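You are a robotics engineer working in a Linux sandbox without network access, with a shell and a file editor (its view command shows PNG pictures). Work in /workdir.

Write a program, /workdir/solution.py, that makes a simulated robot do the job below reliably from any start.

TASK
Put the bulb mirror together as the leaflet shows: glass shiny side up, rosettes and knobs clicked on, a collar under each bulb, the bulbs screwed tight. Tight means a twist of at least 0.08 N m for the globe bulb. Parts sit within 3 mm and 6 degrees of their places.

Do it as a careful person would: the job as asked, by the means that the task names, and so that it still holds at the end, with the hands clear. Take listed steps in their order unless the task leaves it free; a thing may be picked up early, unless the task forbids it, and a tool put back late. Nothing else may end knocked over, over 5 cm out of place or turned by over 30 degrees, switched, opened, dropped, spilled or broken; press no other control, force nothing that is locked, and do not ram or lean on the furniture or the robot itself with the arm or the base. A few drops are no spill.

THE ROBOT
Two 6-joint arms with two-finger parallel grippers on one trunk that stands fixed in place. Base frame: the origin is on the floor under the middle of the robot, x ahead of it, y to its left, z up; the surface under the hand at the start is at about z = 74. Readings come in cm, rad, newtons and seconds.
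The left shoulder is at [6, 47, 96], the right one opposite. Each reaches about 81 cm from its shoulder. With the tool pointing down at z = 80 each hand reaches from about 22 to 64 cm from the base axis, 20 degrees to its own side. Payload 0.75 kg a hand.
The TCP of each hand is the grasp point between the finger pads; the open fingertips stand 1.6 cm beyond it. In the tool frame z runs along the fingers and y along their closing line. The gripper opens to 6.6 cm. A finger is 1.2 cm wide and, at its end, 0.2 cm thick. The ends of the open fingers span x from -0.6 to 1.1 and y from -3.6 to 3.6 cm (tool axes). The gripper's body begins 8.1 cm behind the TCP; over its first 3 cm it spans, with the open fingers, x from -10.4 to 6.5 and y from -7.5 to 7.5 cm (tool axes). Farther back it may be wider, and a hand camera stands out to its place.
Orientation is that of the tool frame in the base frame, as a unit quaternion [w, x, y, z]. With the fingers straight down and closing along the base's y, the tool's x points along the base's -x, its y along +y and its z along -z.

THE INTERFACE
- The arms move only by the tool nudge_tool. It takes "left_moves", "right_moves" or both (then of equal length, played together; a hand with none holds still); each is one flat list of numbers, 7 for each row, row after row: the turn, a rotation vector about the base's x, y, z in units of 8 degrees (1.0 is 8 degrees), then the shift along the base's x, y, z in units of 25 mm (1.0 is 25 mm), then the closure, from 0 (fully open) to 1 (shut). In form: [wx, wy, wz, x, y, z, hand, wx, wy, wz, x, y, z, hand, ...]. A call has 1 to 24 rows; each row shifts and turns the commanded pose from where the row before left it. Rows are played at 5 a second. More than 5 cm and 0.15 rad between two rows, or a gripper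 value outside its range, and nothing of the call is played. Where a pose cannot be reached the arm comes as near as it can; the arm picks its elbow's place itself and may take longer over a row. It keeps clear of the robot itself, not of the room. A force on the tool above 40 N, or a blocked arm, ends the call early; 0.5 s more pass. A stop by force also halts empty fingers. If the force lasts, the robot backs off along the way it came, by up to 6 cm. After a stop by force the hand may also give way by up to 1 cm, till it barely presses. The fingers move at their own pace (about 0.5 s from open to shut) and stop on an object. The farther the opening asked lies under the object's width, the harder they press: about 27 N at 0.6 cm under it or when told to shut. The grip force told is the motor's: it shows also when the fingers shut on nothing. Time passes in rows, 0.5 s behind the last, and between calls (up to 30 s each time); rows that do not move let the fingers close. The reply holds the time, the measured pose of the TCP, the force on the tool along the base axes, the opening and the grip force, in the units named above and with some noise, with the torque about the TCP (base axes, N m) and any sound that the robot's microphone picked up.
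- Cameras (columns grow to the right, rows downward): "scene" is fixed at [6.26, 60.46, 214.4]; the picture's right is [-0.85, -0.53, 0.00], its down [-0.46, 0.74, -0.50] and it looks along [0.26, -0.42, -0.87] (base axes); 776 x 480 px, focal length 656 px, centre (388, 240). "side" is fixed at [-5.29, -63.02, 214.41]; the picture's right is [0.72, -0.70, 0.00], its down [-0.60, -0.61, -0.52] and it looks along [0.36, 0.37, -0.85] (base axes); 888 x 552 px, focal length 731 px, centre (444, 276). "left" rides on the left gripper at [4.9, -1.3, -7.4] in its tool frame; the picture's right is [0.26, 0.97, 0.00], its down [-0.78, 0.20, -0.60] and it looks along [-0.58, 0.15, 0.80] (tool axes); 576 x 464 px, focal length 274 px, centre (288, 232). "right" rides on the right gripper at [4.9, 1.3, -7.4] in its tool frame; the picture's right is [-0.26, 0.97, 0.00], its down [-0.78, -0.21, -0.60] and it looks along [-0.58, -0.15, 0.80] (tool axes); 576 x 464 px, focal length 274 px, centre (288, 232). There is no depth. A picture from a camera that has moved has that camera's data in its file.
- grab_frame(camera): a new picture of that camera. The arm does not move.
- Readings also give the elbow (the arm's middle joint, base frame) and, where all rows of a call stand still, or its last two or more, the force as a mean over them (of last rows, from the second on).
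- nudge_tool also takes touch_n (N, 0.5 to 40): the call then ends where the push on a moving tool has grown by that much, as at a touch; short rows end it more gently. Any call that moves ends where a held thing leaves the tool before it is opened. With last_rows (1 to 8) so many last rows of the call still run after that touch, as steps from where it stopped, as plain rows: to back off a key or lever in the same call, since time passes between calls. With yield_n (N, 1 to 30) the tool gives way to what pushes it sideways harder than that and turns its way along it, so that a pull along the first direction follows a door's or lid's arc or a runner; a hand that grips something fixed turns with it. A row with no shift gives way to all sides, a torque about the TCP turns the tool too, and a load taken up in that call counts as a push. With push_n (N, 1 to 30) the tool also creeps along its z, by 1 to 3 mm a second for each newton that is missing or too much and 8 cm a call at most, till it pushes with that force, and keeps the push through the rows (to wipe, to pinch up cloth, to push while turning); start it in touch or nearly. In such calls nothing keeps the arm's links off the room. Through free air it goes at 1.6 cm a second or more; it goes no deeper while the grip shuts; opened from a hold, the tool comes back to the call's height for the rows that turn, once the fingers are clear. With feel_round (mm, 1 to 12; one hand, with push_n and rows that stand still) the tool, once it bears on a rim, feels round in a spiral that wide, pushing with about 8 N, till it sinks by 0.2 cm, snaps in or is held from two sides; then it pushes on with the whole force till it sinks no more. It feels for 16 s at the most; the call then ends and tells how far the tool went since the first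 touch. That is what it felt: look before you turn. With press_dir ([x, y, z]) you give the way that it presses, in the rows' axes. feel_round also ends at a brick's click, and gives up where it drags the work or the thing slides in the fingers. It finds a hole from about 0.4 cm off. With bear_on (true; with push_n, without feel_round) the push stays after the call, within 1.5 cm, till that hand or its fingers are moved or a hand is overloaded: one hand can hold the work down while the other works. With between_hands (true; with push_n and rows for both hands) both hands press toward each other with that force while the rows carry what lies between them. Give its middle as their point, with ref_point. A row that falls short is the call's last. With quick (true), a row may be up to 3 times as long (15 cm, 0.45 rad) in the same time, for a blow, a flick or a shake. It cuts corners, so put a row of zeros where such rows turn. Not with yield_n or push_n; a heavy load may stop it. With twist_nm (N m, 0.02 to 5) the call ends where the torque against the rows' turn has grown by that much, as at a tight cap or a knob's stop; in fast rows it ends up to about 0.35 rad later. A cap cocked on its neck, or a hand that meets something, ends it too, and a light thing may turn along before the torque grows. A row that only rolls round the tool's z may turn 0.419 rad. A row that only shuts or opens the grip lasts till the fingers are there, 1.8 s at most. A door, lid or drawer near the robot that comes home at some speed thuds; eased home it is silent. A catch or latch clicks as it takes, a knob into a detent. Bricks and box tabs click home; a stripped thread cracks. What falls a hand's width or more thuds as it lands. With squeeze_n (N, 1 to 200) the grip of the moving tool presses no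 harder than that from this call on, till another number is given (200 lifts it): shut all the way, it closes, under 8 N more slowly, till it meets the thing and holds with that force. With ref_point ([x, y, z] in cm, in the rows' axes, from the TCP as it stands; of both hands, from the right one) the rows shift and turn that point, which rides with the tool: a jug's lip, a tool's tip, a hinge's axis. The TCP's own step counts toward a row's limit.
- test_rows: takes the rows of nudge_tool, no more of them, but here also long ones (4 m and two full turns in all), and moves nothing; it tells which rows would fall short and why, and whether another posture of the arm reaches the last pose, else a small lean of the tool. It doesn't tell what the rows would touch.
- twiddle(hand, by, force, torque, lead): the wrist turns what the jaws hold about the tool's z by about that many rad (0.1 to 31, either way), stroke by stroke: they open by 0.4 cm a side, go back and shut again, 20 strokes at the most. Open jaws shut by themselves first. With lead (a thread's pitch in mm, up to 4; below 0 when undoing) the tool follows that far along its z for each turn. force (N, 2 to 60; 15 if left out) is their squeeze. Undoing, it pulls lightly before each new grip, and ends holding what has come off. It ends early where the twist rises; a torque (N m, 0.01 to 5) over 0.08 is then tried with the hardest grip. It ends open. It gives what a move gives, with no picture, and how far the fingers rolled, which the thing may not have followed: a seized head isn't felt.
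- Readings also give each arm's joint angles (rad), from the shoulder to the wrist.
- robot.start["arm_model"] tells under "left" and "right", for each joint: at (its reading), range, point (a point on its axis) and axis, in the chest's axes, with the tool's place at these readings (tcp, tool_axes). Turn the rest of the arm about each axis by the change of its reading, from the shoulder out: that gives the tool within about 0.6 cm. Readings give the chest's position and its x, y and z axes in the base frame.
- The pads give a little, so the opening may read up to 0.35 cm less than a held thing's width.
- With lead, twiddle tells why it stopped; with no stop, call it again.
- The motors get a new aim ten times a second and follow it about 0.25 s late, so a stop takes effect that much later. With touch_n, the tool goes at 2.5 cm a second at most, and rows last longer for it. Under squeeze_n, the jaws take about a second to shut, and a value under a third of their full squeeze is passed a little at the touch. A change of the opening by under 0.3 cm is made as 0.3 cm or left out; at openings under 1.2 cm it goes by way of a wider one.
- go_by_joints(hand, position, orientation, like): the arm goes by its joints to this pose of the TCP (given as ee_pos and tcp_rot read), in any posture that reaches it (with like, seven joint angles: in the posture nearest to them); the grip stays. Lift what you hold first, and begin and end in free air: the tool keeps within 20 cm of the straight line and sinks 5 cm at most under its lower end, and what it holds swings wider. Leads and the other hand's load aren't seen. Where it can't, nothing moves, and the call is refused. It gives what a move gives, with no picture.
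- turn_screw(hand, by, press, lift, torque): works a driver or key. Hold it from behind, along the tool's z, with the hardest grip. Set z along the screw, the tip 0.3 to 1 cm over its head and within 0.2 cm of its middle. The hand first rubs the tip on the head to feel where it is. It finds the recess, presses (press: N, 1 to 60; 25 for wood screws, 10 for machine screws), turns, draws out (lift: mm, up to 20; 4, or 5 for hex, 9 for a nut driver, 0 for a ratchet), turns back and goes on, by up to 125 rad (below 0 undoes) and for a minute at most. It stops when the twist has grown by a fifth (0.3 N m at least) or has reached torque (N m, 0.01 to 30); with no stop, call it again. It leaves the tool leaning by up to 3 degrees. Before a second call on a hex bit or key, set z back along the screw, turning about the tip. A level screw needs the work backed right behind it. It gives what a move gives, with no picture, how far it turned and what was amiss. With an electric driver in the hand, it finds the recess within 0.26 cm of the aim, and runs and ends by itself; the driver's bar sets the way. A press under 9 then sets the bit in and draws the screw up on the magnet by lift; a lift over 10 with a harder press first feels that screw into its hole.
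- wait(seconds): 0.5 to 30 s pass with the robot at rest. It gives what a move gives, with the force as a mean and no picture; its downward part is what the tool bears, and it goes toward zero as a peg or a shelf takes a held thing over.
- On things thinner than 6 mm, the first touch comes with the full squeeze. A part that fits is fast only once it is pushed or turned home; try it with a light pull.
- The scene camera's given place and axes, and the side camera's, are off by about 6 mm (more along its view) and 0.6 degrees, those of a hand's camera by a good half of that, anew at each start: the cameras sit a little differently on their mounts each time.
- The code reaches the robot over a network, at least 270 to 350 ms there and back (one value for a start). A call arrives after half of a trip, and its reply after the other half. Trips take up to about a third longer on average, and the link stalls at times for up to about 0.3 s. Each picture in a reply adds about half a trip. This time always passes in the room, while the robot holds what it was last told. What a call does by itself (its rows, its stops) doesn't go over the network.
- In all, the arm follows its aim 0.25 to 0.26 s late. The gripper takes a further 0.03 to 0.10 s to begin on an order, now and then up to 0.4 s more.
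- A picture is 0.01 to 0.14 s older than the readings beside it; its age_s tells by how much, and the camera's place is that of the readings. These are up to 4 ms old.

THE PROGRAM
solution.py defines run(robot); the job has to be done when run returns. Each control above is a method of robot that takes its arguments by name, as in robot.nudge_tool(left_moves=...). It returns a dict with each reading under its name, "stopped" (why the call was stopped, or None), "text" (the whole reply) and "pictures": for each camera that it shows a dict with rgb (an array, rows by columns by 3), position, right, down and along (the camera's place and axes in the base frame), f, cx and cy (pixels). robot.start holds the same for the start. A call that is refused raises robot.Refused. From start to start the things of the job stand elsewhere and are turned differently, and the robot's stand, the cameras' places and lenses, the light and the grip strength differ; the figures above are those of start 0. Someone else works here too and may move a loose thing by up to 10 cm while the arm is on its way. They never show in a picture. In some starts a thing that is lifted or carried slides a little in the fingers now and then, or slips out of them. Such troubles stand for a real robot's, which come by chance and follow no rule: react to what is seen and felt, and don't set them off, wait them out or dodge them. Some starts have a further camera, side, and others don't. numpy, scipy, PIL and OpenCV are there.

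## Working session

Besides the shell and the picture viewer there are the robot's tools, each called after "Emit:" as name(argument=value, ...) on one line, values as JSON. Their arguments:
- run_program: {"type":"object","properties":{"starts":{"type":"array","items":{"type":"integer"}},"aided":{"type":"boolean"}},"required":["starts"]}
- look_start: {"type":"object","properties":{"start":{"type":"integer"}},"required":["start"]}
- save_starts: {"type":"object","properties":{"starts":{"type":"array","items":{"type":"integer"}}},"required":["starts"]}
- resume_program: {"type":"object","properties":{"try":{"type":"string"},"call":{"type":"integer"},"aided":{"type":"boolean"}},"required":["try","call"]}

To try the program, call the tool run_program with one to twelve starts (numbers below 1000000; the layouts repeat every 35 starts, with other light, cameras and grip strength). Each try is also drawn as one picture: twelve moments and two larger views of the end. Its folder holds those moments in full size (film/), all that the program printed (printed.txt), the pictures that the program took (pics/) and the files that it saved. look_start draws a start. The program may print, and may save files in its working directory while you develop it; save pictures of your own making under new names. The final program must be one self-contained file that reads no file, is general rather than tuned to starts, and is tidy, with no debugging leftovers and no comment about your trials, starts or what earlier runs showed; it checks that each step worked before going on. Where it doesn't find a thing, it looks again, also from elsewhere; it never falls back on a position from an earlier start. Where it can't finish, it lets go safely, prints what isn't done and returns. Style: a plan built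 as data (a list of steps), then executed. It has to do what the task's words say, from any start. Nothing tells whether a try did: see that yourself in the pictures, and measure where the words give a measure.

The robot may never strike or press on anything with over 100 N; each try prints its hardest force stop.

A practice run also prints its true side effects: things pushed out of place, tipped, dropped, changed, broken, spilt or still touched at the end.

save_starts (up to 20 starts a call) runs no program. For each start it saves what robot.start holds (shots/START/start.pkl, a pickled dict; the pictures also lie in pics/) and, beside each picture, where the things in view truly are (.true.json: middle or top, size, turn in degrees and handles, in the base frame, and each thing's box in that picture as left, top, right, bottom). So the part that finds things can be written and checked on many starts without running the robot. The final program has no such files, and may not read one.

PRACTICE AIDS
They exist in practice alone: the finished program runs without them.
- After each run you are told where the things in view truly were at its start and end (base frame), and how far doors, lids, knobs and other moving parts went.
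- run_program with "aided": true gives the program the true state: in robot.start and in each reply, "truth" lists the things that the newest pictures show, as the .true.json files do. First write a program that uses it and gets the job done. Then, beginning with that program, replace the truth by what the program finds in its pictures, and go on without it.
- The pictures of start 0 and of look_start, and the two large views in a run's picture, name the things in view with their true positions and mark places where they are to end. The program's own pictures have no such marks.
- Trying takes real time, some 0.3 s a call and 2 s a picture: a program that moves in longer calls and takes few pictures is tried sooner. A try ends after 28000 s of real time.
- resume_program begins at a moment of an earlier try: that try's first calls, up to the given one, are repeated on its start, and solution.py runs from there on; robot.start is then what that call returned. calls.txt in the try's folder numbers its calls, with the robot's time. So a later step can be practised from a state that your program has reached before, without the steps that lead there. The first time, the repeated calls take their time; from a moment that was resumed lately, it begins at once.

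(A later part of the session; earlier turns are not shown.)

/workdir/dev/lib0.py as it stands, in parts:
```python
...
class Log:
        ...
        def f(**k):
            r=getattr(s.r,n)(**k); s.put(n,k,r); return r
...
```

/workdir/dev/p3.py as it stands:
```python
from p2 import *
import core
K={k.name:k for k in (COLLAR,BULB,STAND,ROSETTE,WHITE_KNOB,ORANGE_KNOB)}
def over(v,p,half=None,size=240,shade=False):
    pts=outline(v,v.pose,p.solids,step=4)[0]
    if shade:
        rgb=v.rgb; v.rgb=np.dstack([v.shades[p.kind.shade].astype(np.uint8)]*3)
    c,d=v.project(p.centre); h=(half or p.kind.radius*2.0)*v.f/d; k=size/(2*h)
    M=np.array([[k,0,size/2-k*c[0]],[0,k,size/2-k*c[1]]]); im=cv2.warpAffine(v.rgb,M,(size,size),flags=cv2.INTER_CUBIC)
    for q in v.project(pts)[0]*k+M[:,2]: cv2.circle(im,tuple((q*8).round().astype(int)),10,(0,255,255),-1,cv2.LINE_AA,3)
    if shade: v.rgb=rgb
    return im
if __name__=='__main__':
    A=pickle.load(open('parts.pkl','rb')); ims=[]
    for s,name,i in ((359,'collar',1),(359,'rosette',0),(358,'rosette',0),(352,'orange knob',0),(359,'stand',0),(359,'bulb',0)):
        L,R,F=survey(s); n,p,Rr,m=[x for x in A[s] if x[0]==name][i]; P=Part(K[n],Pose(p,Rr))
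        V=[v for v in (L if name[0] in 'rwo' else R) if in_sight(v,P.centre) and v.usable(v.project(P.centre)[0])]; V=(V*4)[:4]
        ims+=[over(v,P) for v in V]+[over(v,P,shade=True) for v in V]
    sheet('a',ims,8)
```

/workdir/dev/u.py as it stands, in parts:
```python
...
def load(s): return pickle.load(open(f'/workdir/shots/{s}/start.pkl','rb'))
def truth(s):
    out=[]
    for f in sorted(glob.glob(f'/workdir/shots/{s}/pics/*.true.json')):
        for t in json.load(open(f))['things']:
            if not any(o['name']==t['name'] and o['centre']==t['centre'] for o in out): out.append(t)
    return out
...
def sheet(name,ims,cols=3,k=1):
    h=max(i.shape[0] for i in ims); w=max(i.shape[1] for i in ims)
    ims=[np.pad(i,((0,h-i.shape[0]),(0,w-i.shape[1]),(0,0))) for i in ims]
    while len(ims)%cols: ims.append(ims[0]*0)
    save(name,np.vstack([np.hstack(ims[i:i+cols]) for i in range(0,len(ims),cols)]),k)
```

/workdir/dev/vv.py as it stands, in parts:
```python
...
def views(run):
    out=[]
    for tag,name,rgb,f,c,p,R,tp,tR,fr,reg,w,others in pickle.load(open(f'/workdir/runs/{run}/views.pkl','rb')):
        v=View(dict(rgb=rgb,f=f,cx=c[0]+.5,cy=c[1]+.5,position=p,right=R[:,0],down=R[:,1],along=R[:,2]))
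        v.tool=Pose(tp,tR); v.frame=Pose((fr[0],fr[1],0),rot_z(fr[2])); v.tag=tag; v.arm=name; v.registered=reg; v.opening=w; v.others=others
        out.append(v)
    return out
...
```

```bash
cd /workdir; cat dev/x0.py dev/x2.py dev/x6.py dev/x8.py dev/x9.py dev/lib0.py dev/vv.py dev/u.py
```

```text
def viewpoint(a,target,dist,az,lean,roll=0):
    for l in np.arange(lean,lean+50*DEG,4*DEG):
        R=tool_axes(az,l,roll); cam=np.asarray(target)-dist*(R@unit((-.42,.13*a.side,.9)))
        P=Pose(cam-R@np.array([4.9,-1.3*a.side,-7.4]),R); q=a.solve(P)
        if q is not None and q[2]>.6: return q
def setup(robot,sides=('left','right')):
    arms={n:Arm(robot,n) for n in ('left','right')}
    eyes=Eyes(robot,arms); eyes.covers=lambda v:[]
    for a in arms.values():
        a.jump(a.solve(Pose((48,56*a.side,108),tool_axes(0,55*DEG))))
        vs=[]
        for w in (6.6,3.4):
            a.grip(w); vs.append((eyes.grab(a.name),a.width))
        ok=eyes.calibrate_mount(a,vs)
        a.grip(6.6)
    eyes.state[:3]=find_frame(eyes.grab('scene'))
    F=eyes.frame
    for a in arms.values():
        if a.name in sides:
            out=[]
            for u,v,z,az,lean,roll in ((-10,2,102,0,0,0),(-10,4,92,0,-10,0),(-10,10,92,-50,10,0),(-6,16,90,-70,20,0),(8,12,90,-30,10,-90),(-12,-2,88,-30,15,80)):
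                p=eyes.frame((u,v*a.side,z)); R=tool_axes(az*DEG*a.side,lean*DEG,-roll*DEG*a.side)
                for k in range(30):
                    q=a.solve(Pose(p,R))
                    if q is not None and q[2]>.6: break
                    p=p+unit((a.shoulder-p)*[1,1,0])
                a.jump(q); view=shot(eyes,a,'cal'); out.append(view.registered)
            print(a.name,out)
        a.jump(a.solve(Pose((25,55*a.side,105),tool_axes(0))))
    return arms,eyes
import os
START=int(os.getcwd().split('start')[-1].split('_')[0]) if 'start' in os.getcwd() else -1
def things(r,name): return [t for t in r['truth'] if name in t['name']]
def brief(r,a,tag=''):
    keep=[l for l in r['text'].split('\n') if not any(l.startswith(k) for k in ('left_','right_','chest','t:','left joints','right joints'))]
    print(tag,a.force,'w',a.width,r[a.name+'_gripper_force'],r['stopped'] or '',keep or '')
def tr(robot,name,near,cam='scene'):
    T=things(robot.grab_frame(camera=cam),name)
    if not T: print('    no truth'); return
    t=min(T,key=lambda t:norm(np.array(t['centre'][:2])-near[:2])); print('    truth',name,t['centre'],t['yaw'],t['tilt'],{k:v for k,v in t.items() if k not in ('name','centre','yaw','tilt','size','box','foot_top_z')}); return t
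VIEWS=[]
def shot(eyes,a,tag='',**k):
    v=eyes.look(a,**k); VIEWS.append((tag,a.name,v.rgb,v.f,v.centre,v.pose.p,v.pose.R,v.tool.p,v.tool.R,eyes.state[:3].copy(),v.registered,a.width,{n:(b.pose.p,b.pose.R,b.width) for n,b in eyes.arms.items()}))
    pickle.dump(VIEWS,open('views.pkl','wb')); return v
def reach_lean(a,p,minb=.45,roll=0):
    az=heading(p-a.shoulder)
    for l in range(0,60):
        P=Pose(p,tool_axes(az,l*DEG,roll)); q=a.solve(P)
        if q is not None and q[2]>ELBOW_CRANK+minb: return P
def run(robot):
    robot=Log(robot)
    try: EXP[START%1000//35 if START>=35 else 0](robot)
    except Exception as e:
        import traceback; traceback.print_exc(file=sys.stdout)
TIP=np.array([.35,0,1.6])
def at(point,p,R): return Pose(p-R@point,R)
def aim(a,pt,T,within=.04,tries=6,tag=''):
    out=tag
    for i in range(tries+1):
        e=a.pose(pt)-T; out+=' [%.1f %.1f %.1f]'%tuple(e*10)
        if (norm(e[:2])<within and abs(e[2])<.12) or i==tries: break
        a.creep(pt,T)
    print(out)
def goto(a,P,safe=92):
    if a.pose.p[2]<safe-1: a.move(a.pose.shifted(UP*(safe-a.pose.p[2])))
    H=P.shifted(UP*max(0,safe-P.p[2]))
    path=a.line(a.pose,H,a.joints)
    if path is None: a.jump(a.solve(H))
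    else: a.follow(path)
def pick(a,eyes,base,az,lean,w,h=.2,sq=20):
    R=tool_axes(az,lean); p=base+UP*(h+.5*np.sin(lean)); P=at(TIP,p,R)
    goto(a,P); a.grip(w); a.move(P.shifted(UP*4)); shot(eyes,a,'pre'); a.move(P.shifted(UP*.3),speed=6); aim(a,TIP,p,.06,3,'pick')
    brief(a.grip(0,sq),a,'grip'); pt=a.pose.inverse()(base); pt[1]=0; shot(eyes,a,'grip',register=False); a.move(a.pose.shifted(UP*8),speed=10); return pt
def setdown(a,eyes,pt,uv,ztop,zend,az,lean,off=(0,0),steps=8):
    R=tool_axes(az,lean); T=eyes.frame((*uv,ztop+.3)); goto(a,at(pt,T,R)); a.move(at(pt,T+UP*2,R),speed=10); v=shot(eyes,a,'above'); print('reg',v.registered)
    T=eyes.frame((*uv,ztop+.3))+np.array([*off,0]); a.move(at(pt,T+UP*.3,R),speed=5); aim(a,pt,T,tag='aim'); shot(eyes,a,'aimed',register=False)
    while T[2]>zend-.3:
        T=T-UP*.2; r=a.creep(pt,T); e=a.pose(pt)-T; print('   z %.2f'%a.pose(pt)[2],e*10,a.force,r.get('sound',''))
        if e[2]>.3: break
    for i in range(steps):
        r=a.lean_on(pt,-UP*4); brief(r,a,'push z %.2f'%a.pose(pt)[2])
        if 'click' in r['text']: break
    shot(eyes,a,'pushed',register=False)
    if steps: a.lean_on(pt,UP*4*(i+1))
def release(a,eyes,w):
    a.grip(w,200); a.bias=a.bias*0; a.move(a.pose.shifted(UP*5),speed=8); shot(eyes,a,'after')
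def e_press(robot):
    arms,eyes=setup(robot); a=arms['left']; F=eyes.frame
    pt=pick(a,eyes,np.array([37.4,38.9,74.8]),-30*DEG,0,4.4)
    setdown(a,eyes,pt,PINS[2],79.7,79.0,-40*DEG,0); release(a,eyes,4.4); tr(robot,'rosette',F((*PINS[2],0)))
    pt=pick(a,eyes,np.array([36.4,44.6,74.8]),-10*DEG,30*DEG,4.4)
    setdown(a,eyes,pt,PINS[0],79.7,79.0,-35*DEG,30*DEG,off=(.1,.1)); release(a,eyes,4.4); tr(robot,'rosette',F((*PINS[0],0)))
    pt=pick(a,eyes,np.array([31.68,30.43,74.8]),-90*DEG,0,4.2,h=.5)
    setdown(a,eyes,pt,SHAFTS['white knob'],78.5,77.5,-50*DEG,0); release(a,eyes,4.2)
def strokes(robot,a,eyes,sock,lean,A,n,sq=10):
    c=eyes.frame((*SOCKETS[sock],83.8)); az=heading(c-a.shoulder); G=np.array([.2,0,0]) if lean else np.zeros(3); tot=0
    def pose(al): return at(G,c*[1,1,0]+UP*max(82.9,83.8-.3*tot/6.28-.1),tool_axes(az+al,lean))
    def arc(a0,a1): return [pose(x) for x in np.linspace(a0,a1,int(abs(a1-a0)/.15)+2)[1:]]
    a.grip(6.4); a.move(*arc(0,A),speed=25)
    for k in range(n):
        t0=a.reply['t']; e0=a.pose(G)-pose(A).p-pose(A).R@G
        a.grip(0,sq); w=a.width; r=a.move(*arc(A,-A),speed=25,loaded=True); tot+=2*A; e1=a.pose(G)-pose(-A).p-pose(-A).R@G
        print('  stroke %.0f w %.2f %.2f'%(tot/DEG,w,a.width),e0,e1,'F',a.force,'M',r['right_moment'],'lag %.3f'%turn_of(a.pose.R@pose(-A).R.T)[2],r['stopped'] or '',r.get('sound',''),end='')
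        a.grip(6.4,200); a.move(*arc(-A,A),speed=25); print(' t %.1f'%(a.reply['t']-t0),end=''); tr(robot,'globe',c)
def e_screw(robot):
    arms,eyes=setup(robot); a=arms['right']; F=eyes.frame
    for base,sock,lean in (((40.8,-20.9),3,25),((36.8,-27.5),5,0)):
        pt=pick(a,eyes,np.array([*base,74.8]),30*DEG,lean*DEG,5.6,h=.9)
        setdown(a,eyes,pt,SOCKETS[sock],79.6,77.42,35*DEG,lean*DEG,steps=0); release(a,eyes,5.6); tr(robot,'collar',F((*SOCKETS[sock],0)))
    for k,(sock,lean,A,n) in enumerate(((3,30,45,15),(5,0,120,6))):
        g=np.array([49.8,-20.9-6.6*k,80.2]); R=tool_axes(80*DEG,lean*DEG); P=at(np.array([.2,0,0]),g,R)
        goto(a,P,95); a.grip(6.6); a.move(P,speed=8); a.grip(0,15); pt=a.pose.inverse()(g-UP*5.45); pt[1]=0; a.move(P.shifted(UP*12),speed=10)
        az=heading(F((*SOCKETS[sock],0))-a.shoulder)
        setdown(a,eyes,pt,SOCKETS[sock],79.6,78.35,az,lean*DEG,steps=0); a.grip(6.6,200); a.bias=a.bias*0; tr(robot,'globe',a.pose.p)
        strokes(robot,a,eyes,sock,lean*DEG,A*DEG,n); a.move(a.pose.shifted(UP*8),speed=10); shot(eyes,a,'after')
    tr(robot,'frame',F.p)
EXP={3:e_press,4:e_screw}
def e_survey(robot):
    arms,eyes=setup(robot); F=eyes.frame
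    for n,L in (('left',((-9,32,24,-10,0),(-9,30,22,-70,0),(5,32,32,0,0),(5,30,28,-60,0))),('right',((-8,-33,26,0,0),(-8,-31,24,60,0),(6,-36,28,-25,0),(6,-33,28,45,0),(20,-36,28,-10,5),(20,-33,28,30,10)))):
        a=arms[n]
        for u,v,d,az,lean in L:
            q=viewpoint(a,F((u,v,75)),d,az*DEG,lean*DEG)
            try: a.jump(q); v=shot(eyes,a,'survey'); print(v.registered,end=' ')
            except Exception as e: print('ERR',str(e)[:80])
        a.jump(a.solve(Pose((25,55*a.side,105),tool_axes(0))))
    pickle.dump((eyes.state,eyes.spread),open('state.pkl','wb'))
    eyes.grab('scene')
class Any(dict):
    def __missing__(s,k): return s['*']
EXP=Any({'*':e_survey})
def edge_grip(H,tilt,pitch,psi,roll,d,s=0,w=None,back=0,down=0):
    pitch=max(pitch,tilt); gap=pitch-tilt
    reach=d*np.cos(psi)+.5*abs(np.sin(psi))
    if w is None: w=(.4+reach*np.sin(gap))/np.cos(gap)
    R=rot_y(pitch)@tool_axes(psi,np.pi/2,roll)
    E=np.array([-19*np.cos(tilt)-back,s,19*np.sin(tilt)-down])
    return H@Pose(E+rot_y(pitch)[:,2]*w/2-R@np.array([.35,0,1.6-d]),R)
def chain(a,poses,q):
    out=[q]
    for A,B in zip(poses,poses[1:]):
        p=a.line(A,B,out[-1])
        if p is None: return None
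        out+=p
    return np.array(out)
def glass_truth(robot):
    r=robot.grab_frame(camera='scene'); g=things(r,'glass')[0]; f=things(r,'frame')[0]
    print('    glass',g['centre'],g['yaw'],g['tilt'],g['foot_top_z'],'frame',f['centre'],f['yaw']); return g
def glass_plan(a,H0,H1,pitch,top,d,W,psis):
    best=None
    for psi,roll in itertools.product(psis,(np.pi/2,-np.pi/2)):
        e=lambda H,t,**k: edge_grip(H,t,pitch,psi,roll,d,**k)
        come=[e(H0,0,w=W,back=2.2).shifted(UP*8),e(H0,0,w=W,back=2.2),e(H0,0,w=W,back=.1)]
        up=[e(H0,t) for t in np.linspace(0,top,12)]
        down=[e(H1@Pose((-.4*np.sin(t)-.05,0,0)),t) for t in np.linspace(top,4*DEG,12)]
        carry=[up[-1].shifted(UP*5),down[0].shifted(UP*3.2)]
        A=[chain(a,come+up+carry[:1],q) for q in a.postures(come[0])]; B=[chain(a,carry[1:]+down,q) for q in a.postures(carry[1])]
        for P,Q in itertools.product(A,B):
            if P is None or Q is None: continue
            c=abs(np.diff(np.vstack([P,Q]),axis=0)).sum()+5*max(0,.3-min(abs(P[:,4]).min(),abs(Q[:,4]).min()))
            if best is None or c<best[0]: best=(c,psi,roll,P[0],Q[0],come,up,carry,down)
    return best
def e_glass(robot,pitch,top,d):
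    arms,eyes=setup(robot); a=arms['left']; b=arms['right']; F=eyes.frame
    g=things(robot.start,'glass')[0]; G=Pose((*g['centre'][:2],76.6),rot_z(((g['yaw']+45)%90-45)*DEG))
    H0=G@Pose((9.5,0,0)); H1=F@Pose((GLASS_U+9.64,0,SEAT_Z)); W=3.2
    c,psi,roll,q,q2,come,up,carry,down=glass_plan(a,H0,H1,pitch,top,d,W,np.arange(-30,1,10)*DEG); print(c,psi/DEG,roll,q,q2)
    e=lambda H,t,**k: edge_grip(H,t,pitch,psi,roll,d,**k)
    a.grip(W); a.jump(q); a.move(come[1],speed=8); shot(eyes,a,'low'); brief(a.move(come[2],speed=3),a,'under'); print(a.pose.step_to(come[2]))
    a.closure=1; brief(a.move(up[0],speed=1,squeeze_n=12),a,'clamp'); brief(a.grip(0,12),a,'clamp'); glass_truth(robot)
    brief(a.move(*up[1:6],speed=5,loaded=True),a,'half'); glass_truth(robot)
    brief(a.move(*up[6:],speed=5,loaded=True),a,'top'); brief(a.grip(0,200),a,'shut');  glass_truth(robot)
    brief(a.move(carry[0],speed=5),a,'lifted'); glass_truth(robot); shot(eyes,a,'held',register=False)
    brief(a.sweep(q2,speed=10),a,'over'); print(a.joints-q2); glass_truth(robot)
    b.jump(viewpoint(b,F((6,0,84)),32,50*DEG,30*DEG)); shot(eyes,b,'check')
    brief(a.move(down[0],speed=3),a,'set'); print(a.pose.step_to(down[0])); glass_truth(robot); shot(eyes,b,'set')
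    k=sum(t>=pitch-.01 for t in np.linspace(top,4*DEG,12))
    if k>1: a.move(*down[1:k],speed=5,loaded=True)
    a.grip(0,6); brief(a.move(*down[k:],speed=5,loaded=True),a,'down'); glass_truth(robot); shot(eyes,b,'down')
    tipz=lambda: a.pose(finger_solids(a.width)[0][:4])[:,2].min().round(2), 
    a.closure=1-W/6.6; brief(a.move(e(H1,4*DEG,w=W),speed=1.5,squeeze_n=200),a,'open'); glass_truth(robot)
    low=min(a.pose(s[:4])[:,2].min() for s in finger_solids(a.width)[::2]); print('tip',low)
    P=a.pose.shifted(UP*(PLATE_Z+.2-low)); a.move(P,speed=2); brief(a.move(P.shifted(-F.R[:,0]*2.5),speed=2),a,'out'); glass_truth(robot)
    a.move(a.pose.shifted(UP*10),speed=10); shot(eyes,b,'end'); a.jump(viewpoint(a,G.p,28,-30*DEG,0)); shot(eyes,a,'rack')
EXP={11:lambda r:e_glass(r,45*DEG,45*DEG,1.6),12:lambda r:e_glass(r,45*DEG,60*DEG,1.3),13:lambda r:e_glass(r,50*DEG,50*DEG,1.9)}
import numpy as np, time, os, pickle
from scipy.spatial.transform import Rotation as Rot
def quat(R):
    q=Rot.from_matrix(R).as_quat(); return [float(q[3]),float(q[0]),float(q[1]),float(q[2])]
def mat(q): return Rot.from_quat([q[1],q[2],q[3],q[0]]).as_matrix()
def tool(az,tilt,roll=0):
    R0=np.diag([-1.,1,-1])
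    return Rot.from_euler('z',az,degrees=True).as_matrix()@Rot.from_euler('y',-tilt,degrees=True).as_matrix()@R0@Rot.from_euler('z',roll,degrees=True).as_matrix()
class Log:
    def __init__(s,robot):
        s.r=robot; s.Refused=robot.Refused; s.start=robot.start; s.f=open('log.pkl','wb'); s.put('start',{},robot.start)
    def put(s,n,k,r):
        r=dict(r); r['pictures']={c:dict(p) for c,p in r.get('pictures',{}).items()}
        pickle.dump((n,k,r),s.f); s.f.flush()
    def __getattr__(s,n):
        def f(**k):
            r=getattr(s.r,n)(**k); s.put(n,k,r); return r
        return f
def readlog(d):
    out=[]
    with open(f'{d}/log.pkl','rb') as f:
        while True:
            try: out.append(pickle.load(f))
            except Exception: return out
from u import *
from core import *
np.set_printoptions(precision=2,suppress=True,linewidth=170)
def views(run):
    out=[]
    for tag,name,rgb,f,c,p,R,tp,tR,fr,reg,w,others in pickle.load(open(f'/workdir/runs/{run}/views.pkl','rb')):
        v=View(dict(rgb=rgb,f=f,cx=c[0]+.5,cy=c[1]+.5,position=p,right=R[:,0],down=R[:,1],along=R[:,2]))
        v.tool=Pose(tp,tR); v.frame=Pose((fr[0],fr[1],0),rot_z(fr[2])); v.tag=tag; v.arm=name; v.registered=reg; v.opening=w; v.others=others
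        out.append(v)
    return out
def crop(v,at,half,lines=(),size=400,gain=1,pts=()):
    c,d=v.project(np.asarray(at,float)); h=half*v.f/d; k=size/(2*h)
    M=np.array([[k,0,size/2-k*c[0]],[0,k,size/2-k*c[1]]])
    im=cv2.warpAffine(v.rgb,M,(size,size),flags=cv2.INTER_CUBIC)
    if gain!=1: im=(255*(im/255.)**(1/gain)).astype(np.uint8)
    for L in lines:
        p=v.project(L)[0]*k+M[:,2]
        cv2.polylines(im,[(p*8).round().astype(np.int32)],True,(0,255,0),1,cv2.LINE_AA,3)
    for P in pts:
        for p in v.project(np.reshape(P,(-1,3)))[0]*k+M[:,2]: cv2.circle(im,tuple((p*8).round().astype(int)),8,(255,0,0),-1,cv2.LINE_AA,3)
    return im
def tri(pairs):
    A=np.zeros((3,3)); b=np.zeros(3)
    for v,px in pairs:
        r=v.ray(px); M=np.eye(3)-np.outer(r,r); A+=M; b+=M@v.pose.p
    return np.linalg.solve(A,b)
import pickle, json, numpy as np, cv2, glob
def load(s): return pickle.load(open(f'/workdir/shots/{s}/start.pkl','rb'))
def truth(s):
    out=[]
    for f in sorted(glob.glob(f'/workdir/shots/{s}/pics/*.true.json')):
        for t in json.load(open(f))['things']:
            if not any(o['name']==t['name'] and o['centre']==t['centre'] for o in out): out.append(t)
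    return out
def save(name,rgb,k=1):
    if k!=1: rgb=cv2.resize(rgb,None,fx=k,fy=k,interpolation=cv2.INTER_CUBIC)
    cv2.imwrite('/workdir/v/'+name+'.png',rgb[:,:,::-1])
def proj(p,X):
    d=np.asarray(X,float)-p['position']; z=d@p['along']
    return np.stack([p['cx']+p['f']*(d@p['right'])/z,p['cy']+p['f']*(d@p['down'])/z],-1)
def ortho(p,z,x0,x1,y0,y1,s):
    xs=np.arange(x1,x0,-1/s); ys=np.arange(y1,y0,-1/s)
    X=np.stack([*np.meshgrid(xs,ys,indexing='ij'),np.full((len(xs),len(ys)),z)],-1)
    uv=proj(p,X).astype(np.float32)
    return cv2.remap(p['rgb'],uv[...,0]-.5,uv[...,1]-.5,cv2.INTER_CUBIC)
from lib0 import *
def last(): return sorted(glob.glob('/workdir/runs/*'))[-1]
def pics(d,cam=None):
    return [(i,c,p) for i,(n,k,r) in enumerate(readlog(d)) if i for c,p in r['pictures'].items() if cam in (None,c)]
def sheet(name,ims,cols=3,k=1):
    h=max(i.shape[0] for i in ims); w=max(i.shape[1] for i in ims)
    ims=[np.pad(i,((0,h-i.shape[0]),(0,w-i.shape[1]),(0,0))) for i in ims]
    while len(ims)%cols: ims.append(ims[0]*0)
    save(name,np.vstack([np.hstack(ims[i:i+cols]) for i in range(0,len(ims),cols)]),k)
```

View /workdir/start0/pics/000_scene.png

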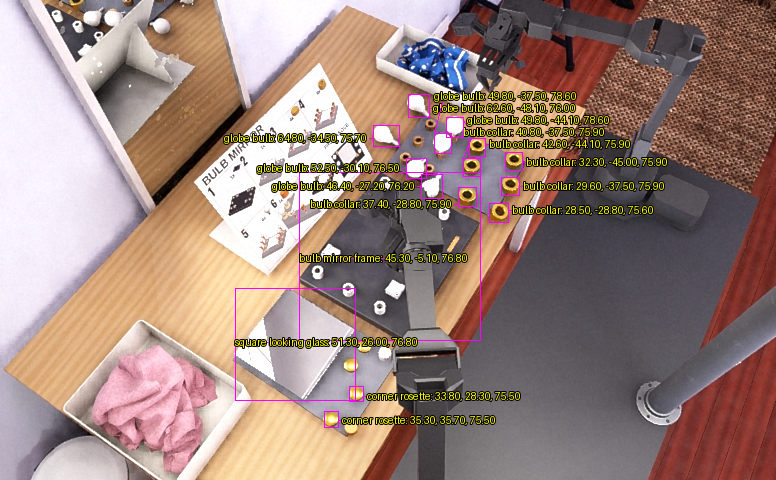

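```bash
cd /workdir/dev; cat p2.py p6.py; python3 - <<'E'
from vv import *
V=views('014_start350')
sheet('s1',[v.rgb for v in V[12:]],4,.8)
import matplotlib
E
python3 - <<'E'
import sys; sys.path.insert(0,'/workdir/dev')
from u import *
for s in range(35):
    T=truth(s); f=[t for t in T if 'frame' in t['name']][0]; c=np.array(f['centre'])
    L=[t for t in T if 'globe' in t['name'] and t['tilt']>20]
    print(s,c[:2],f['yaw']+90,len([t for t in T if 'globe' in t['name']]),' '.join('(%.0f,%.0f,%.1f t%.0f)'%(*t['centre'],t['tilt']) for t in L))
E
```

```text
from vv import *
import sys,time
S=[350,352,354,358,359,360,361,365,366,370,384]
def survey(s):
    W=views(f'014_start{s}')[12:]
    for v in W: v.hide([v.tool(x) for x in finger_solids(6.6)])
    return W[:4],W[4:],W[-1].frame
if __name__=='__main__':
  ALL={}
  for s in S:
    L,R,F=survey(s); T=truth(s%35); t0=time.time(); out=f'{s}'; ALL[s]=[]
    for kind,V,lo,hi in [(k,R,(-23,-58),(34,-17)) for k in (COLLAR,BULB,STAND)]+[(k,L,(-23,17),(0,52)) for k in (ROSETTE,WHITE_KNOB,ORANGE_KNOB)]:
        P=find_parts(V,kind,F.p[:2]+lo,F.p[:2]+hi); out+=f'\n  {kind.name[:6]}:'; ALL[s]+=[(kind.name,p.pose.p,p.pose.R,p.match) for p in P]
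        for p in P:
            c=p.pose((0,0,kind.height/2)); TT=[t for t in T if kind.name in t['name']]; out+=' %.2f'%p.match
            if TT:
                t=min(TT,key=lambda t:norm(t['centre']-c)); e=c-t['centre']
                if norm(e)<2: out+='(%.0f %.0f %.0f|%.0f)'%(*e*10,angle_between(p.axis,UP)/DEG-t['tilt'])
                elif kind is not ROSETTE: out+='(?)'
    if len(sys.argv)>1 or s in S[:5]: print(out,'%.1fs'%(time.time()-t0))
  pickle.dump(ALL,open('parts.pkl','wb'))
from p3 import *
A=pickle.load(open('parts.pkl','rb')); ims=[]
for s in S:
    L,R,F=survey(s); T=truth(s%35); off=F.p[:2]-[t for t in T if 'frame' in t['name']][0]['centre'][:2]; g=[t for t in T if 'glass' in t['name']][0]
    t0=time.time(); G=find_glass(L,F.p[:2]+(-22,10),F.p[:2]+(34,58),77.0); P,m=fit_glass(L,G,[.4,.4,.15,.003,.003,.03])
    print(s,(P.p-g['centre']-[*off,0])*10,'%.1f'%(heading(P.R[:,0])/DEG),g['yaw'],'%.2f %.1fs'%(m,time.time()-t0))
    if s in (350,354,359,365,366,361):
        V=views(f'014_start{s}'); parts=[Part(K[n],Pose(p,Rr)) for n,p,Rr,m in A[s] if m>.5]
        xs,ys,zs=np.arange(15,100,.5),np.arange(-75,75,.5),np.arange(76,101,1.5)
        H=np.full((len(xs),len(ys)),74.0); M=[]
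        for v in V:
            v.hide([v.tool(x) for x in finger_solids(6.6)])
            v.hide(sum([p.solids for p in parts if p.kind.shade=='white'],[])+[P(box((-9.6,9.6),(-9.6,9.6),(0,)))]+[F(x) for x in SOCKET_SOLIDS+sum(SEAT_SOLIDS,[])],2)
            M.append(cv2.dilate((v.shades['white']>120).astype(np.uint8),np.ones((7,7)))*np.float32(1))
        below=np.ones(H.shape,bool)
        for z in zs:
            n=np.zeros(H.shape); w=np.zeros(H.shape)
            for v,m in zip(V,M):
                top,seen=v.from_above(m,z,xs,ys); n+=seen; w+=seen*(top>.5)
            occ=(w==n)&(n>=2)&below; H[occ]=z+1; below=cv2.dilate(occ.astype(np.uint8),np.ones((5,5)))>0
        im=cv2.applyColorMap(((H-74)*9).astype(np.uint8),cv2.COLORMAP_TURBO)[...,::-1].copy()
        for p in parts: cv2.circle(im,(int((p.centre[1]+75)*2),int((p.centre[0]-15)*2)),int(p.kind.radius*2),(255,255,255),1)
        cv2.polylines(im,[((F(box((-14.5,14.5),(-18,18),(0,)))[[0,1,3,2]][:,1::-1]-[-75,15])*2).astype(np.int32)],True,(255,255,255))
        ims.append(im[::-1,::-1])
sheet('a',ims,2,3)
0 [45.3 -5.1] 0.0 6 (52,-30,76.5 t71) (65,-34,75.7 t71) (63,-48,76.0 t81) (46,-27,76.2 t89)
1 [43.  -4.7] 1.0 6 (67,-32,75.7 t71) (58,-40,77.2 t94) (58,-52,75.7 t71) (54,-52,75.7 t71)
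2 [40.   4.3] 0.0 6 (63,-24,75.7 t71) (52,-30,76.6 t73) (53,-41,75.7 t71) (45,-38,76.6 t103)
3 [47.6  8.6] -1.0 6 (72,-13,75.7 t71) (66,-35,75.7 t71) (51,-21,76.5 t71) (44,-34,75.7 t71)
4 [44.7  0.4] -2.0 6 (62,-23,76.2 t61) (73,-29,75.7 t71) (64,-45,75.7 t71) (47,-53,75.7 t71)
5 [47.8  3.7] 2.0 6 (68,-20,75.7 t71) (66,-35,75.7 t71)
6 [45.   4.3] 0.0 6 (66,-36,75.7 t71) (62,-38,75.7 t71) (71,-22,75.7 t71)
7 [47.6 14. ] -3.0 6 (63,-12,75.7 t71) (61,-32,75.7 t71)
8 [46.7 15.6] 0.0 6 (62,-4,75.7 t71) (71,-12,75.7 t71) (66,-22,75.7 t71) (44,-6,76.0 t81)
9 [42.6  4. ] 1.0 6 (64,-22,75.7 t71) (60,-39,75.7 t71)
10 [45.   4.3] 0.0 6 (66,-22,75.7 t71) (68,-33,75.7 t71) (53,-42,75.7 t71) (48,-18,76.5 t71) (46,-38,76.3 t61)
11 [55.   4.3] 0.0 6 (64,-32,77.1 t94) (74,-21,75.7 t71) (77,-32,75.7 t71)
12 [50.8 -0.9] -2.0 6 (73,-42,75.7 t71) (63,-29,77.1 t93) (62,-36,76.5 t71)
13 [45.  -5.7] 0.0 6 (68,-48,75.7 t71) (71,-45,75.7 t71)
14 [45.9  0.1] 1.0 6 (68,-35,75.7 t71) (50,-21,76.0 t81) (69,-23,75.7 t71) (45,-28,76.5 t71)
15 [48.   5.3] 3.0 6 (70,-23,75.7 t71) (56,-40,76.0 t81) (66,-36,75.7 t71) (44,-23,76.5 t71) (48,-43,75.7 t71)
16 [50.2  0.9] -1.0 6 (72,-26,75.7 t71) (74,-40,75.7 t71) (59,-48,75.7 t71) (53,-20,75.7 t71) (52,-38,76.5 t71)
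17 [42.4 -2.5] 0.0 6 (66,-31,75.7 t71) (67,-24,75.7 t71) (47,-44,76.0 t81)
18 [41.  15.4] 1.0 6 (70,-14,75.7 t71) (65,-26,75.7 t71)
19 [54.4 -4.6] -2.0 6 (66,-39,76.5 t71) (76,-41,75.7 t71) (68,-47,76.0 t81)
20 [45.   4.3] 0.0 6 (70,-39,75.7 t71) (72,-25,75.7 t71)
21 [48.2  5.4] 3.0 6 (69,-26,75.7 t71) (65,-35,75.7 t71) (56,-16,76.0 t81) (50,-40,75.7 t71)
22 [48.2  9.7] -2.0 6 (67,-16,75.7 t71) (72,-32,75.7 t71) (74,-20,75.7 t71) (52,-36,75.7 t71)
23 [41.2  9.5] -4.0 6 (66,-16,75.7 t71) (66,-34,75.7 t71) (56,-36,75.7 t71)
24 [43.5  4.8] 2.0 6 (70,-27,75.7 t71) (58,-15,75.7 t71) (63,-27,75.7 t71) (45,-28,76.5 t71) (52,-43,75.7 t71)
25 [50.9 -0.8] 3.0 6 (75,-30,75.7 t71) (63,-47,75.7 t71)
26 [46.4  3.7] -5.0 6 (76,-33,75.7 t71) (71,-21,75.7 t71) (63,-39,76.0 t81) (55,-44,75.7 t71)
27 [47.   4.5] 2.0 6 (68,-28,75.7 t71) (56,-31,76.5 t71)
28 [51.6  0.2] 2.0 6 (72,-22,75.7 t71) (71,-29,75.7 t71) (68,-40,75.7 t71) (55,-49,75.7 t71)
29 [54.9  9.9] 4.0 6 (69,-35,75.7 t71) (77,-30,75.7 t71)
30 [45.2  4.9] 0.0 6 (65,-16,75.7 t71) (64,-23,75.7 t71) (68,-36,75.7 t71) (57,-42,75.7 t71)
31 [46.9 -4.8] 1.0 6 (64,-30,75.7 t71) (63,-43,75.7 t71) (48,-55,75.7 t71)
32 [44.4  4.8] -1.0 6 (65,-37,75.7 t71)
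33 [45.   4.3] 0.0 6 (71,-29,75.7 t71) (56,-24,76.5 t72)
34 [45.   4.3] 0.0 6 (57,-40,76.0 t81) (63,-23,76.0 t81) (68,-30,75.7 t71) (46,-19,77.1 t93)Traceback (most recent call last):
  File "<stdin>", line 4, in <module>
ModuleNotFoundError: No module named 'matplotlib'
```

View /workdir/v/s1.png

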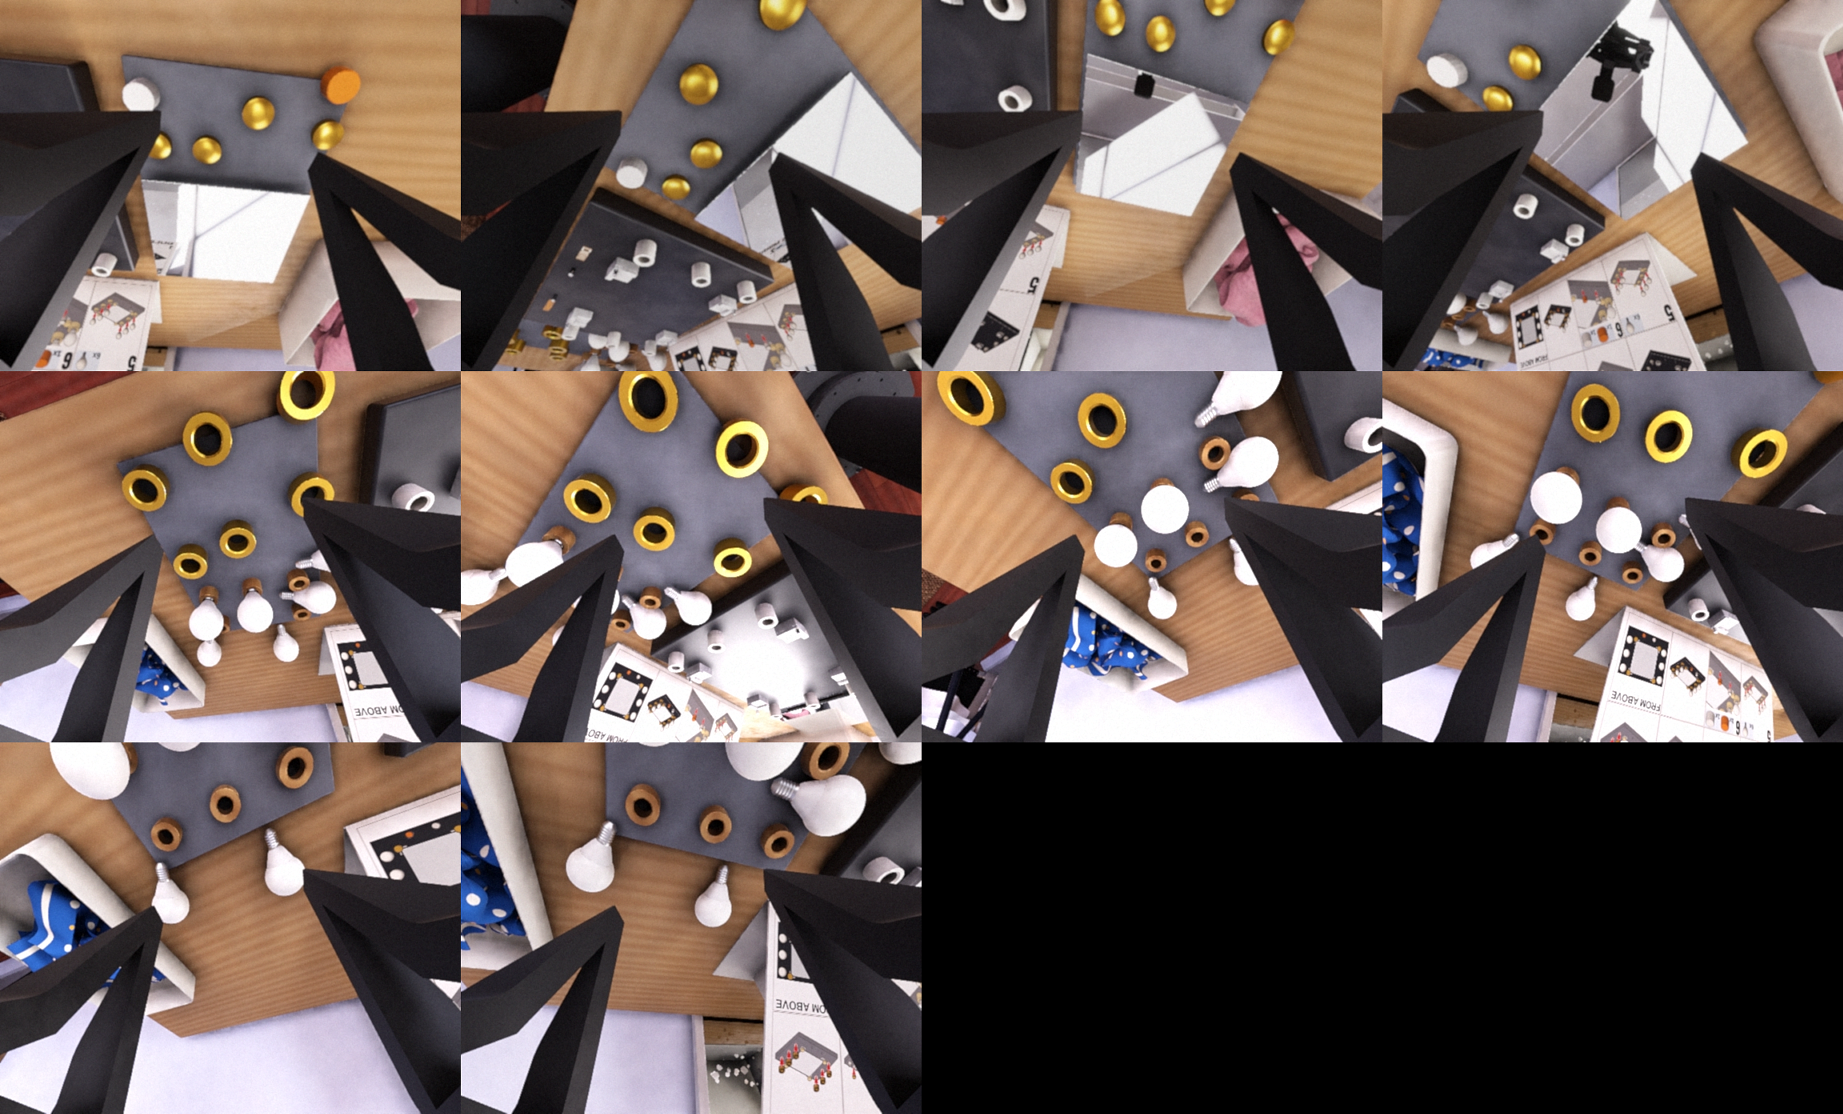

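```bash
cd /workdir; ls runs | tr '\n' ' '; cat runs/012_start146/printed.txt | cut -c1-200 | tail -75; python3 -c "
import pickle;m=pickle.load(open('shots/0/start.pkl','rb'))['arm_model']['right'];print(m['range'])"
```

```text
003_start0 004_start0 005_start10 005_start20 005_start6 006_start41 006_start45 007_start6 008_start6 009_start111 009_start41 009_start76 010_start111 011_start111 011_start146 011_start181 012_start111 012_start146 013_start111 013_start146 014_start350 014_start351 014_start352 014_start354 014_start358 014_start359 014_start360 014_start361 014_start365 014_start366 014_start370 014_start384 015_start391 015_start426 015_start461 016_start391 016_start426 016_start461 mount True [ 0.17 -0.02  0.7 ]
mount True [0.23 0.1  0.32]
frame [46.4  4.   0. ]
pick [1.9 -0.7 2.5] [1.3 -1.2 -0.3] [-2.0 -0.6 -1.4] [0.6 0.5 0.4]
   grip 67.2 [ 40.63 -21.1   77.61] F [ 0.21 -0.17 -0.65] M [-0.03, 0.03, -0.01] w 4.07 19.4  
reg 162
aim [0.1 0.6 3.6] [0.4 0.7 1.0] [-1.9 -0.7 -3.3] [-0.7 -0.3 -0.4] [2.5 0.8 1.8] [-0.3 -0.6 -1.5] [-1.0 -0.9 -1.0]
   z 79.63 [ 0.48 -1.41 -0.71] [-3.2 -2.5  1.4] 
   z 79.47 [-0.24  0.33 -0.26] [-4.9 -4.   0.2] 
   z 79.39 [0.56 0.94 0.93] [-4.4 -3.4  1.2] 
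   z 79.43 [1.48 1.42 3.34] [-0.5  0.9  3.5] 
    truth collar [58.6, -8.7, 79.2] -61.0 90 {}
pick [0.9 0.6 3.0] [-0.4 0.3 -1.2]
   grip 107.3 [ 37.08 -27.23  77.18] F [-2.28 -1.25  0.75] M [0.01, -0.06, 0.04] w 3.92 18.0  
reg 0
aim [2.0 0.2 4.2] [0.2 -1.7 -2.1] [-0.4 -0.8 -1.7] [0.3 0.2 0.8]
   z 80.03 [2.21 2.21 3.3 ] [-2.8 -2.5  0. ] 
    truth collar [39.4, -10.0, 79.7] -34.0 36 {}
reg 214
aim [0.0 -0.1 3.4] [0.3 -0.4 0.5] [0.3 -0.4 -0.4] [-1.2 0.7 -0.7] [1.1 -0.3 1.2] [1.7 -0.2 1.6] [0.2 1.7 1.2]
   z 79.58 [-1.24  0.59 -1.23] [-0.7 -1.3  0.7] 
   z 79.38 [-0.04 -0.36 -1.24] [-4.8 -2.7  0.9] 
   z 79.24 [ 0.65  0.43 -0.62] [-5.1 -3.2  0.2] 
   z 79.17 [ 1.43 -0.99  0.7 ] [1.6 0.7 1.3] 
   z 78.74 [-1.8   0.25 -1.63] [-3.7 -3.7  0.3] 
   z 78.80 [-0.7   0.67  0.96] [-5.7 -3.6 -0.2] 
   z 78.55 [-0.47  0.86  0.46] [-5.9 -3.8  1.2] 
   z 78.44 [0.56 1.67 1.36] [-5.6 -3.9  1.4] 
   z 78.43 [1.46 2.22 3.26] [-2.  -1.1  5.1] 
    truth globe [56.0, -10.5, 82.2] -135.0 0 {}
  stroke 90 w 4.09 4.07 [0.02 0.01 0.08] [ 0.08 -0.02  0.08] F [-1.9 -5.3 -0.8] M [0.28, -0.03, 0.04] lag -0.003   t 12.5    truth globe [56.0, -10.5, 82.1] 133.0 0 {}
  stroke 180 w 4.07 4.07 [-0.09 -0.02  0.11] [ 0.08 -0.01  0.03] F [-3.2 -4.1 -1.3] M [0.28, -0.02, 0.04] lag -0.005   t 12.9    truth globe [56.0, -10.5, 82.0] 41.0 0 {}
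  stroke 270 w 4.07 4.07 [ 0.04 -0.09  0.01] [ 0.19 -0.04  0.05] F [-1.7 -2.8 -0.8] M [0.09, 0.01, 0.09] lag -0.009   t 13.0    truth globe [56.0, -10.5, 82.0] -53.0 0 {}
  stroke 360 w 4.07 4.07 [ 0.01 -0.02  0.03] [ 0.14 -0.02  0.08] F [-2.6 -4.4 -0.1] M [0.28, -0.01, 0.06] lag -0.006   t 12.9    truth globe [56.0, -10.5, 81.9] -145.0 0 {}
  stroke 450 w 4.07 4.07 [-0.03  0.06  0.03] [ 0.17 -0.02  0.08] F [-1.2 -3.4  0.2] M [0.26, -0.02, 0.02] lag 0.000   t 12.8    truth globe [56.0, -10.5, 81.8] 125.0 0 {}
  stroke 540 w 4.07 4.05 [-0.01 -0.08 -0.13] [ 0.08 -0.01 -0.07] F [-4.1 -4.6 -1. ] M [0.13, -0.08, 0.08] lag -0.001   t 12.8    truth globe [56.0, -10.5, 81.8] 34.0 0 {}
  stroke 630 w 4.05 4.05 [ 0.   -0.02 -0.04] [ 0.18 -0.03 -0.04] F [-2.8 -4.6 -1.5] M [0.23, -0.04, 0.06] lag 0.001   t 13.0    truth globe [56.0, -10.5, 81.7] -58.0 0 {}
  stroke 720 w 4.05 4.05 [-0.1   0.09 -0.03] [ 0.22 -0.04  0.03] F [-1.4 -4.2 -0.2] M [0.28, -0.07, 0.09] lag -0.001   t 13.2    truth globe [56.0, -10.5, 81.6] -148.0 0 {}
  stroke 810 w 4.05 4.05 [ 0.11 -0.04 -0.16] [ 0.1  -0.09 -0.06] F [-2.7 -3.1 -1.4] M [0.21, -0.03, 0.05] lag -0.005   t 13.2    truth globe [55.9, -10.6, 81.5] 119.0 0 {}
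  stroke 900 w 4.05 4.05 [-0.04  0.01 -0.08] [ 0.15 -0.09  0.  ] F [-3.2 -3.3  1.9] M [0.12, 0.02, 0.08] lag 0.004   t 13.3    truth globe [55.9, -10.6, 81.5] 27.0 0 {}
  stroke 990 w 4.05 4.03 [-0.1  -0.02 -0.27] [ 0.04 -0.07 -0.25] F [-4.1 -3.8 -0.4] M [0.25, 0.01, 0.07] lag 0.001   t 13.1    truth globe [55.9, -10.6, 81.4] -64.0 0 {}
  stroke 1080 w 4.05 4.07 [-0.08 -0.05 -0.12] [ 0.07 -0.08 -0.18] F [-3.7 -5.2 -0.8] M [0.06, 0.03, 0.33] lag 0.012   t 12.9    truth globe [55.9, -10.6, 81.3] -136.0 0 {}
  stroke 1170 w 4.05 4.05 [ 0.09 -0.01 -0.06] [ 0.07 -0.1  -0.2 ] F [-3.3 -3.8 -0.9] M [-0.04, -0.05, 0.31] lag 0.008   t 13.0    truth globe [55.9, -10.6, 81.3] -136.0 0 {}
  stroke 1260 w 4.05 4.07 [ 0.1   0.11 -0.03] [ 0.01 -0.09 -0.08] F [-3.6 -5.7 -1. ] M [-0.05, 0.02, 0.28] lag 0.010   t 13.0    truth globe [55.9, -10.6, 81.3] -136.0 0 {}
  stroke 1350 w 4.09 4.07 [0.14 0.08 0.29] [ 0.27 -0.11  0.01] F [-3.8 -4.8 -0.9] M [0.01, 0.0, 0.28] lag 0.008   t 12.8    truth globe [55.9, -10.6, 81.3] -136.0 0 {}
reg 0
aim [2.6 0.6 3.3] [0.3 -0.7 -0.7] [-0.9 -0.3 -1.2] [0.8 1.6 0.3] [-1.3 -0.9 0.0] [-0.5 -0.2 0.7] [-0.3 -0.3 -0.3]
   z 79.81 [-0.23 -0.18  1.14] [-2.5 -3.4  0.5] 
   z 79.42 [ 0.46  0.4  -0.75] [-3.1 -3.   1. ] 
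   z 79.33 [1.33 1.61 0.34] [1.2 0.4 1.2] 
   z 79.15 [-0.81 -0.71  0.45] [-0.2  0.5  1.1] 
   z 78.83 [-0.62 -1.02 -0.73] [-3.3 -2.4  0.1] 
   z 78.65 [ 0.37  0.49 -0.51] [-4.2 -4.3  0.3] 
   z 78.53 [0.28 0.69 0.29] [-3.4 -3.1  0.4] 
   z 78.27 [-0.77 -0.52 -0.26] [-3.  -4.6  1.6] 
   z 78.27 [-0.84 -0.58  1.66] [-6.9 -7.2  4. ] 
   z 78.27 [-0.82 -0.74  3.66] [-7.7 -8.4  8.7] 
    truth globe [39.0, -10.5, 82.2] -122.0 0 {}
  stroke 240 w 4.07 4.07 [ 0.06 -0.08 -0.1 ] [-0.23  0.1   0.02] F [3.3 2.  0. ] M [-0.14, 0.28, 0.06] lag 0.018   t 22.6    truth globe [38.8, -10.6, 82.0] -1.0 0 {}
  stroke 480 w 4.07 4.07 [0.45 0.04 0.05] [-0.7   0.34  0.09] F [ 2.8  2.2 -7.6] M [-0.12, 0.21, 0.1] lag 0.018   t 23.1    truth globe [38.5, -10.7, 81.8] 122.0 0 {}
  stroke 720 w 4.00 4.03 [ 0.17 -0.05 -0.29] [-1.01  0.2  -0.22] F [  2.    1.7 -11.3] M [-0.01, 0.18, 0.09] lag 0.020   t 23.1    truth globe [38.2, -10.9, 81.6] -117.0 0 {}
  stroke 960 w 3.96 4.05 [ 0.16  0.06 -0.01] [-0.87  0.2  -0.06] F [-0.2  0.8 -6.4] M [-0.04, 0.18, 0.08] lag 0.018   t 23.1    truth globe [38.3, -10.7, 81.4] -7.0 0 {}
  stroke 1200 w 4.05 4.07 [ 0.02 -0.14 -0.08] [-0.55 -0.35 -0.05] F [-1.4 -3.8  0.4] M [-0.09, 0.04, 0.35] lag 0.019   t 23.2    truth globe [38.4, -10.7, 81.3] -138.0 0 {}
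  stroke 1440 w 4.07 1.30 [0.08 0.1  0.08] [-0.42 -1.55  0.02] F [-1.5 -1.6  5.3] M [0.13, -0.11, 0.06] lag 2.334 stopped in row 16 (right hand): the held thing left the tool; the commanded pose is no
    truth frame [44.6, 4.9, 76.8] -94.0 0 {}
[[-3.05433, 3.05433], [-1.81514, 1.22173], [0.0, 0.0], [0.03491, 3.10669], [-3.05433, 3.05433], [-1.8326, 2.19911], [-3.05433, 3.05433]]
```

```bash
cd /workdir/dev; python3 p6.py >/dev/null; cat p3.py
```

```text
from p2 import *
import core
K={k.name:k for k in (COLLAR,BULB,STAND,ROSETTE,WHITE_KNOB,ORANGE_KNOB)}
def over(v,p,half=None,size=240,shade=False):
    pts=outline(v,v.pose,p.solids,step=4)[0]
    if shade:
        rgb=v.rgb; v.rgb=np.dstack([v.shades[p.kind.shade].astype(np.uint8)]*3)
    c,d=v.project(p.centre); h=(half or p.kind.radius*2.0)*v.f/d; k=size/(2*h)
    M=np.array([[k,0,size/2-k*c[0]],[0,k,size/2-k*c[1]]]); im=cv2.warpAffine(v.rgb,M,(size,size),flags=cv2.INTER_CUBIC)
    for q in v.project(pts)[0]*k+M[:,2]: cv2.circle(im,tuple((q*8).round().astype(int)),10,(0,255,255),-1,cv2.LINE_AA,3)
    if shade: v.rgb=rgb
    return im
if __name__=='__main__':
    A=pickle.load(open('parts.pkl','rb')); ims=[]
    for s,name,i in ((359,'collar',1),(359,'rosette',0),(358,'rosette',0),(352,'orange knob',0),(359,'stand',0),(359,'bulb',0)):
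        L,R,F=survey(s); n,p,Rr,m=[x for x in A[s] if x[0]==name][i]; P=Part(K[n],Pose(p,Rr))
        V=[v for v in (L if name[0] in 'rwo' else R) if in_sight(v,P.centre) and v.usable(v.project(P.centre)[0])]; V=(V*4)[:4]
        ims+=[over(v,P) for v in V]+[over(v,P,shade=True) for v in V]
    sheet('a',ims,8)
```

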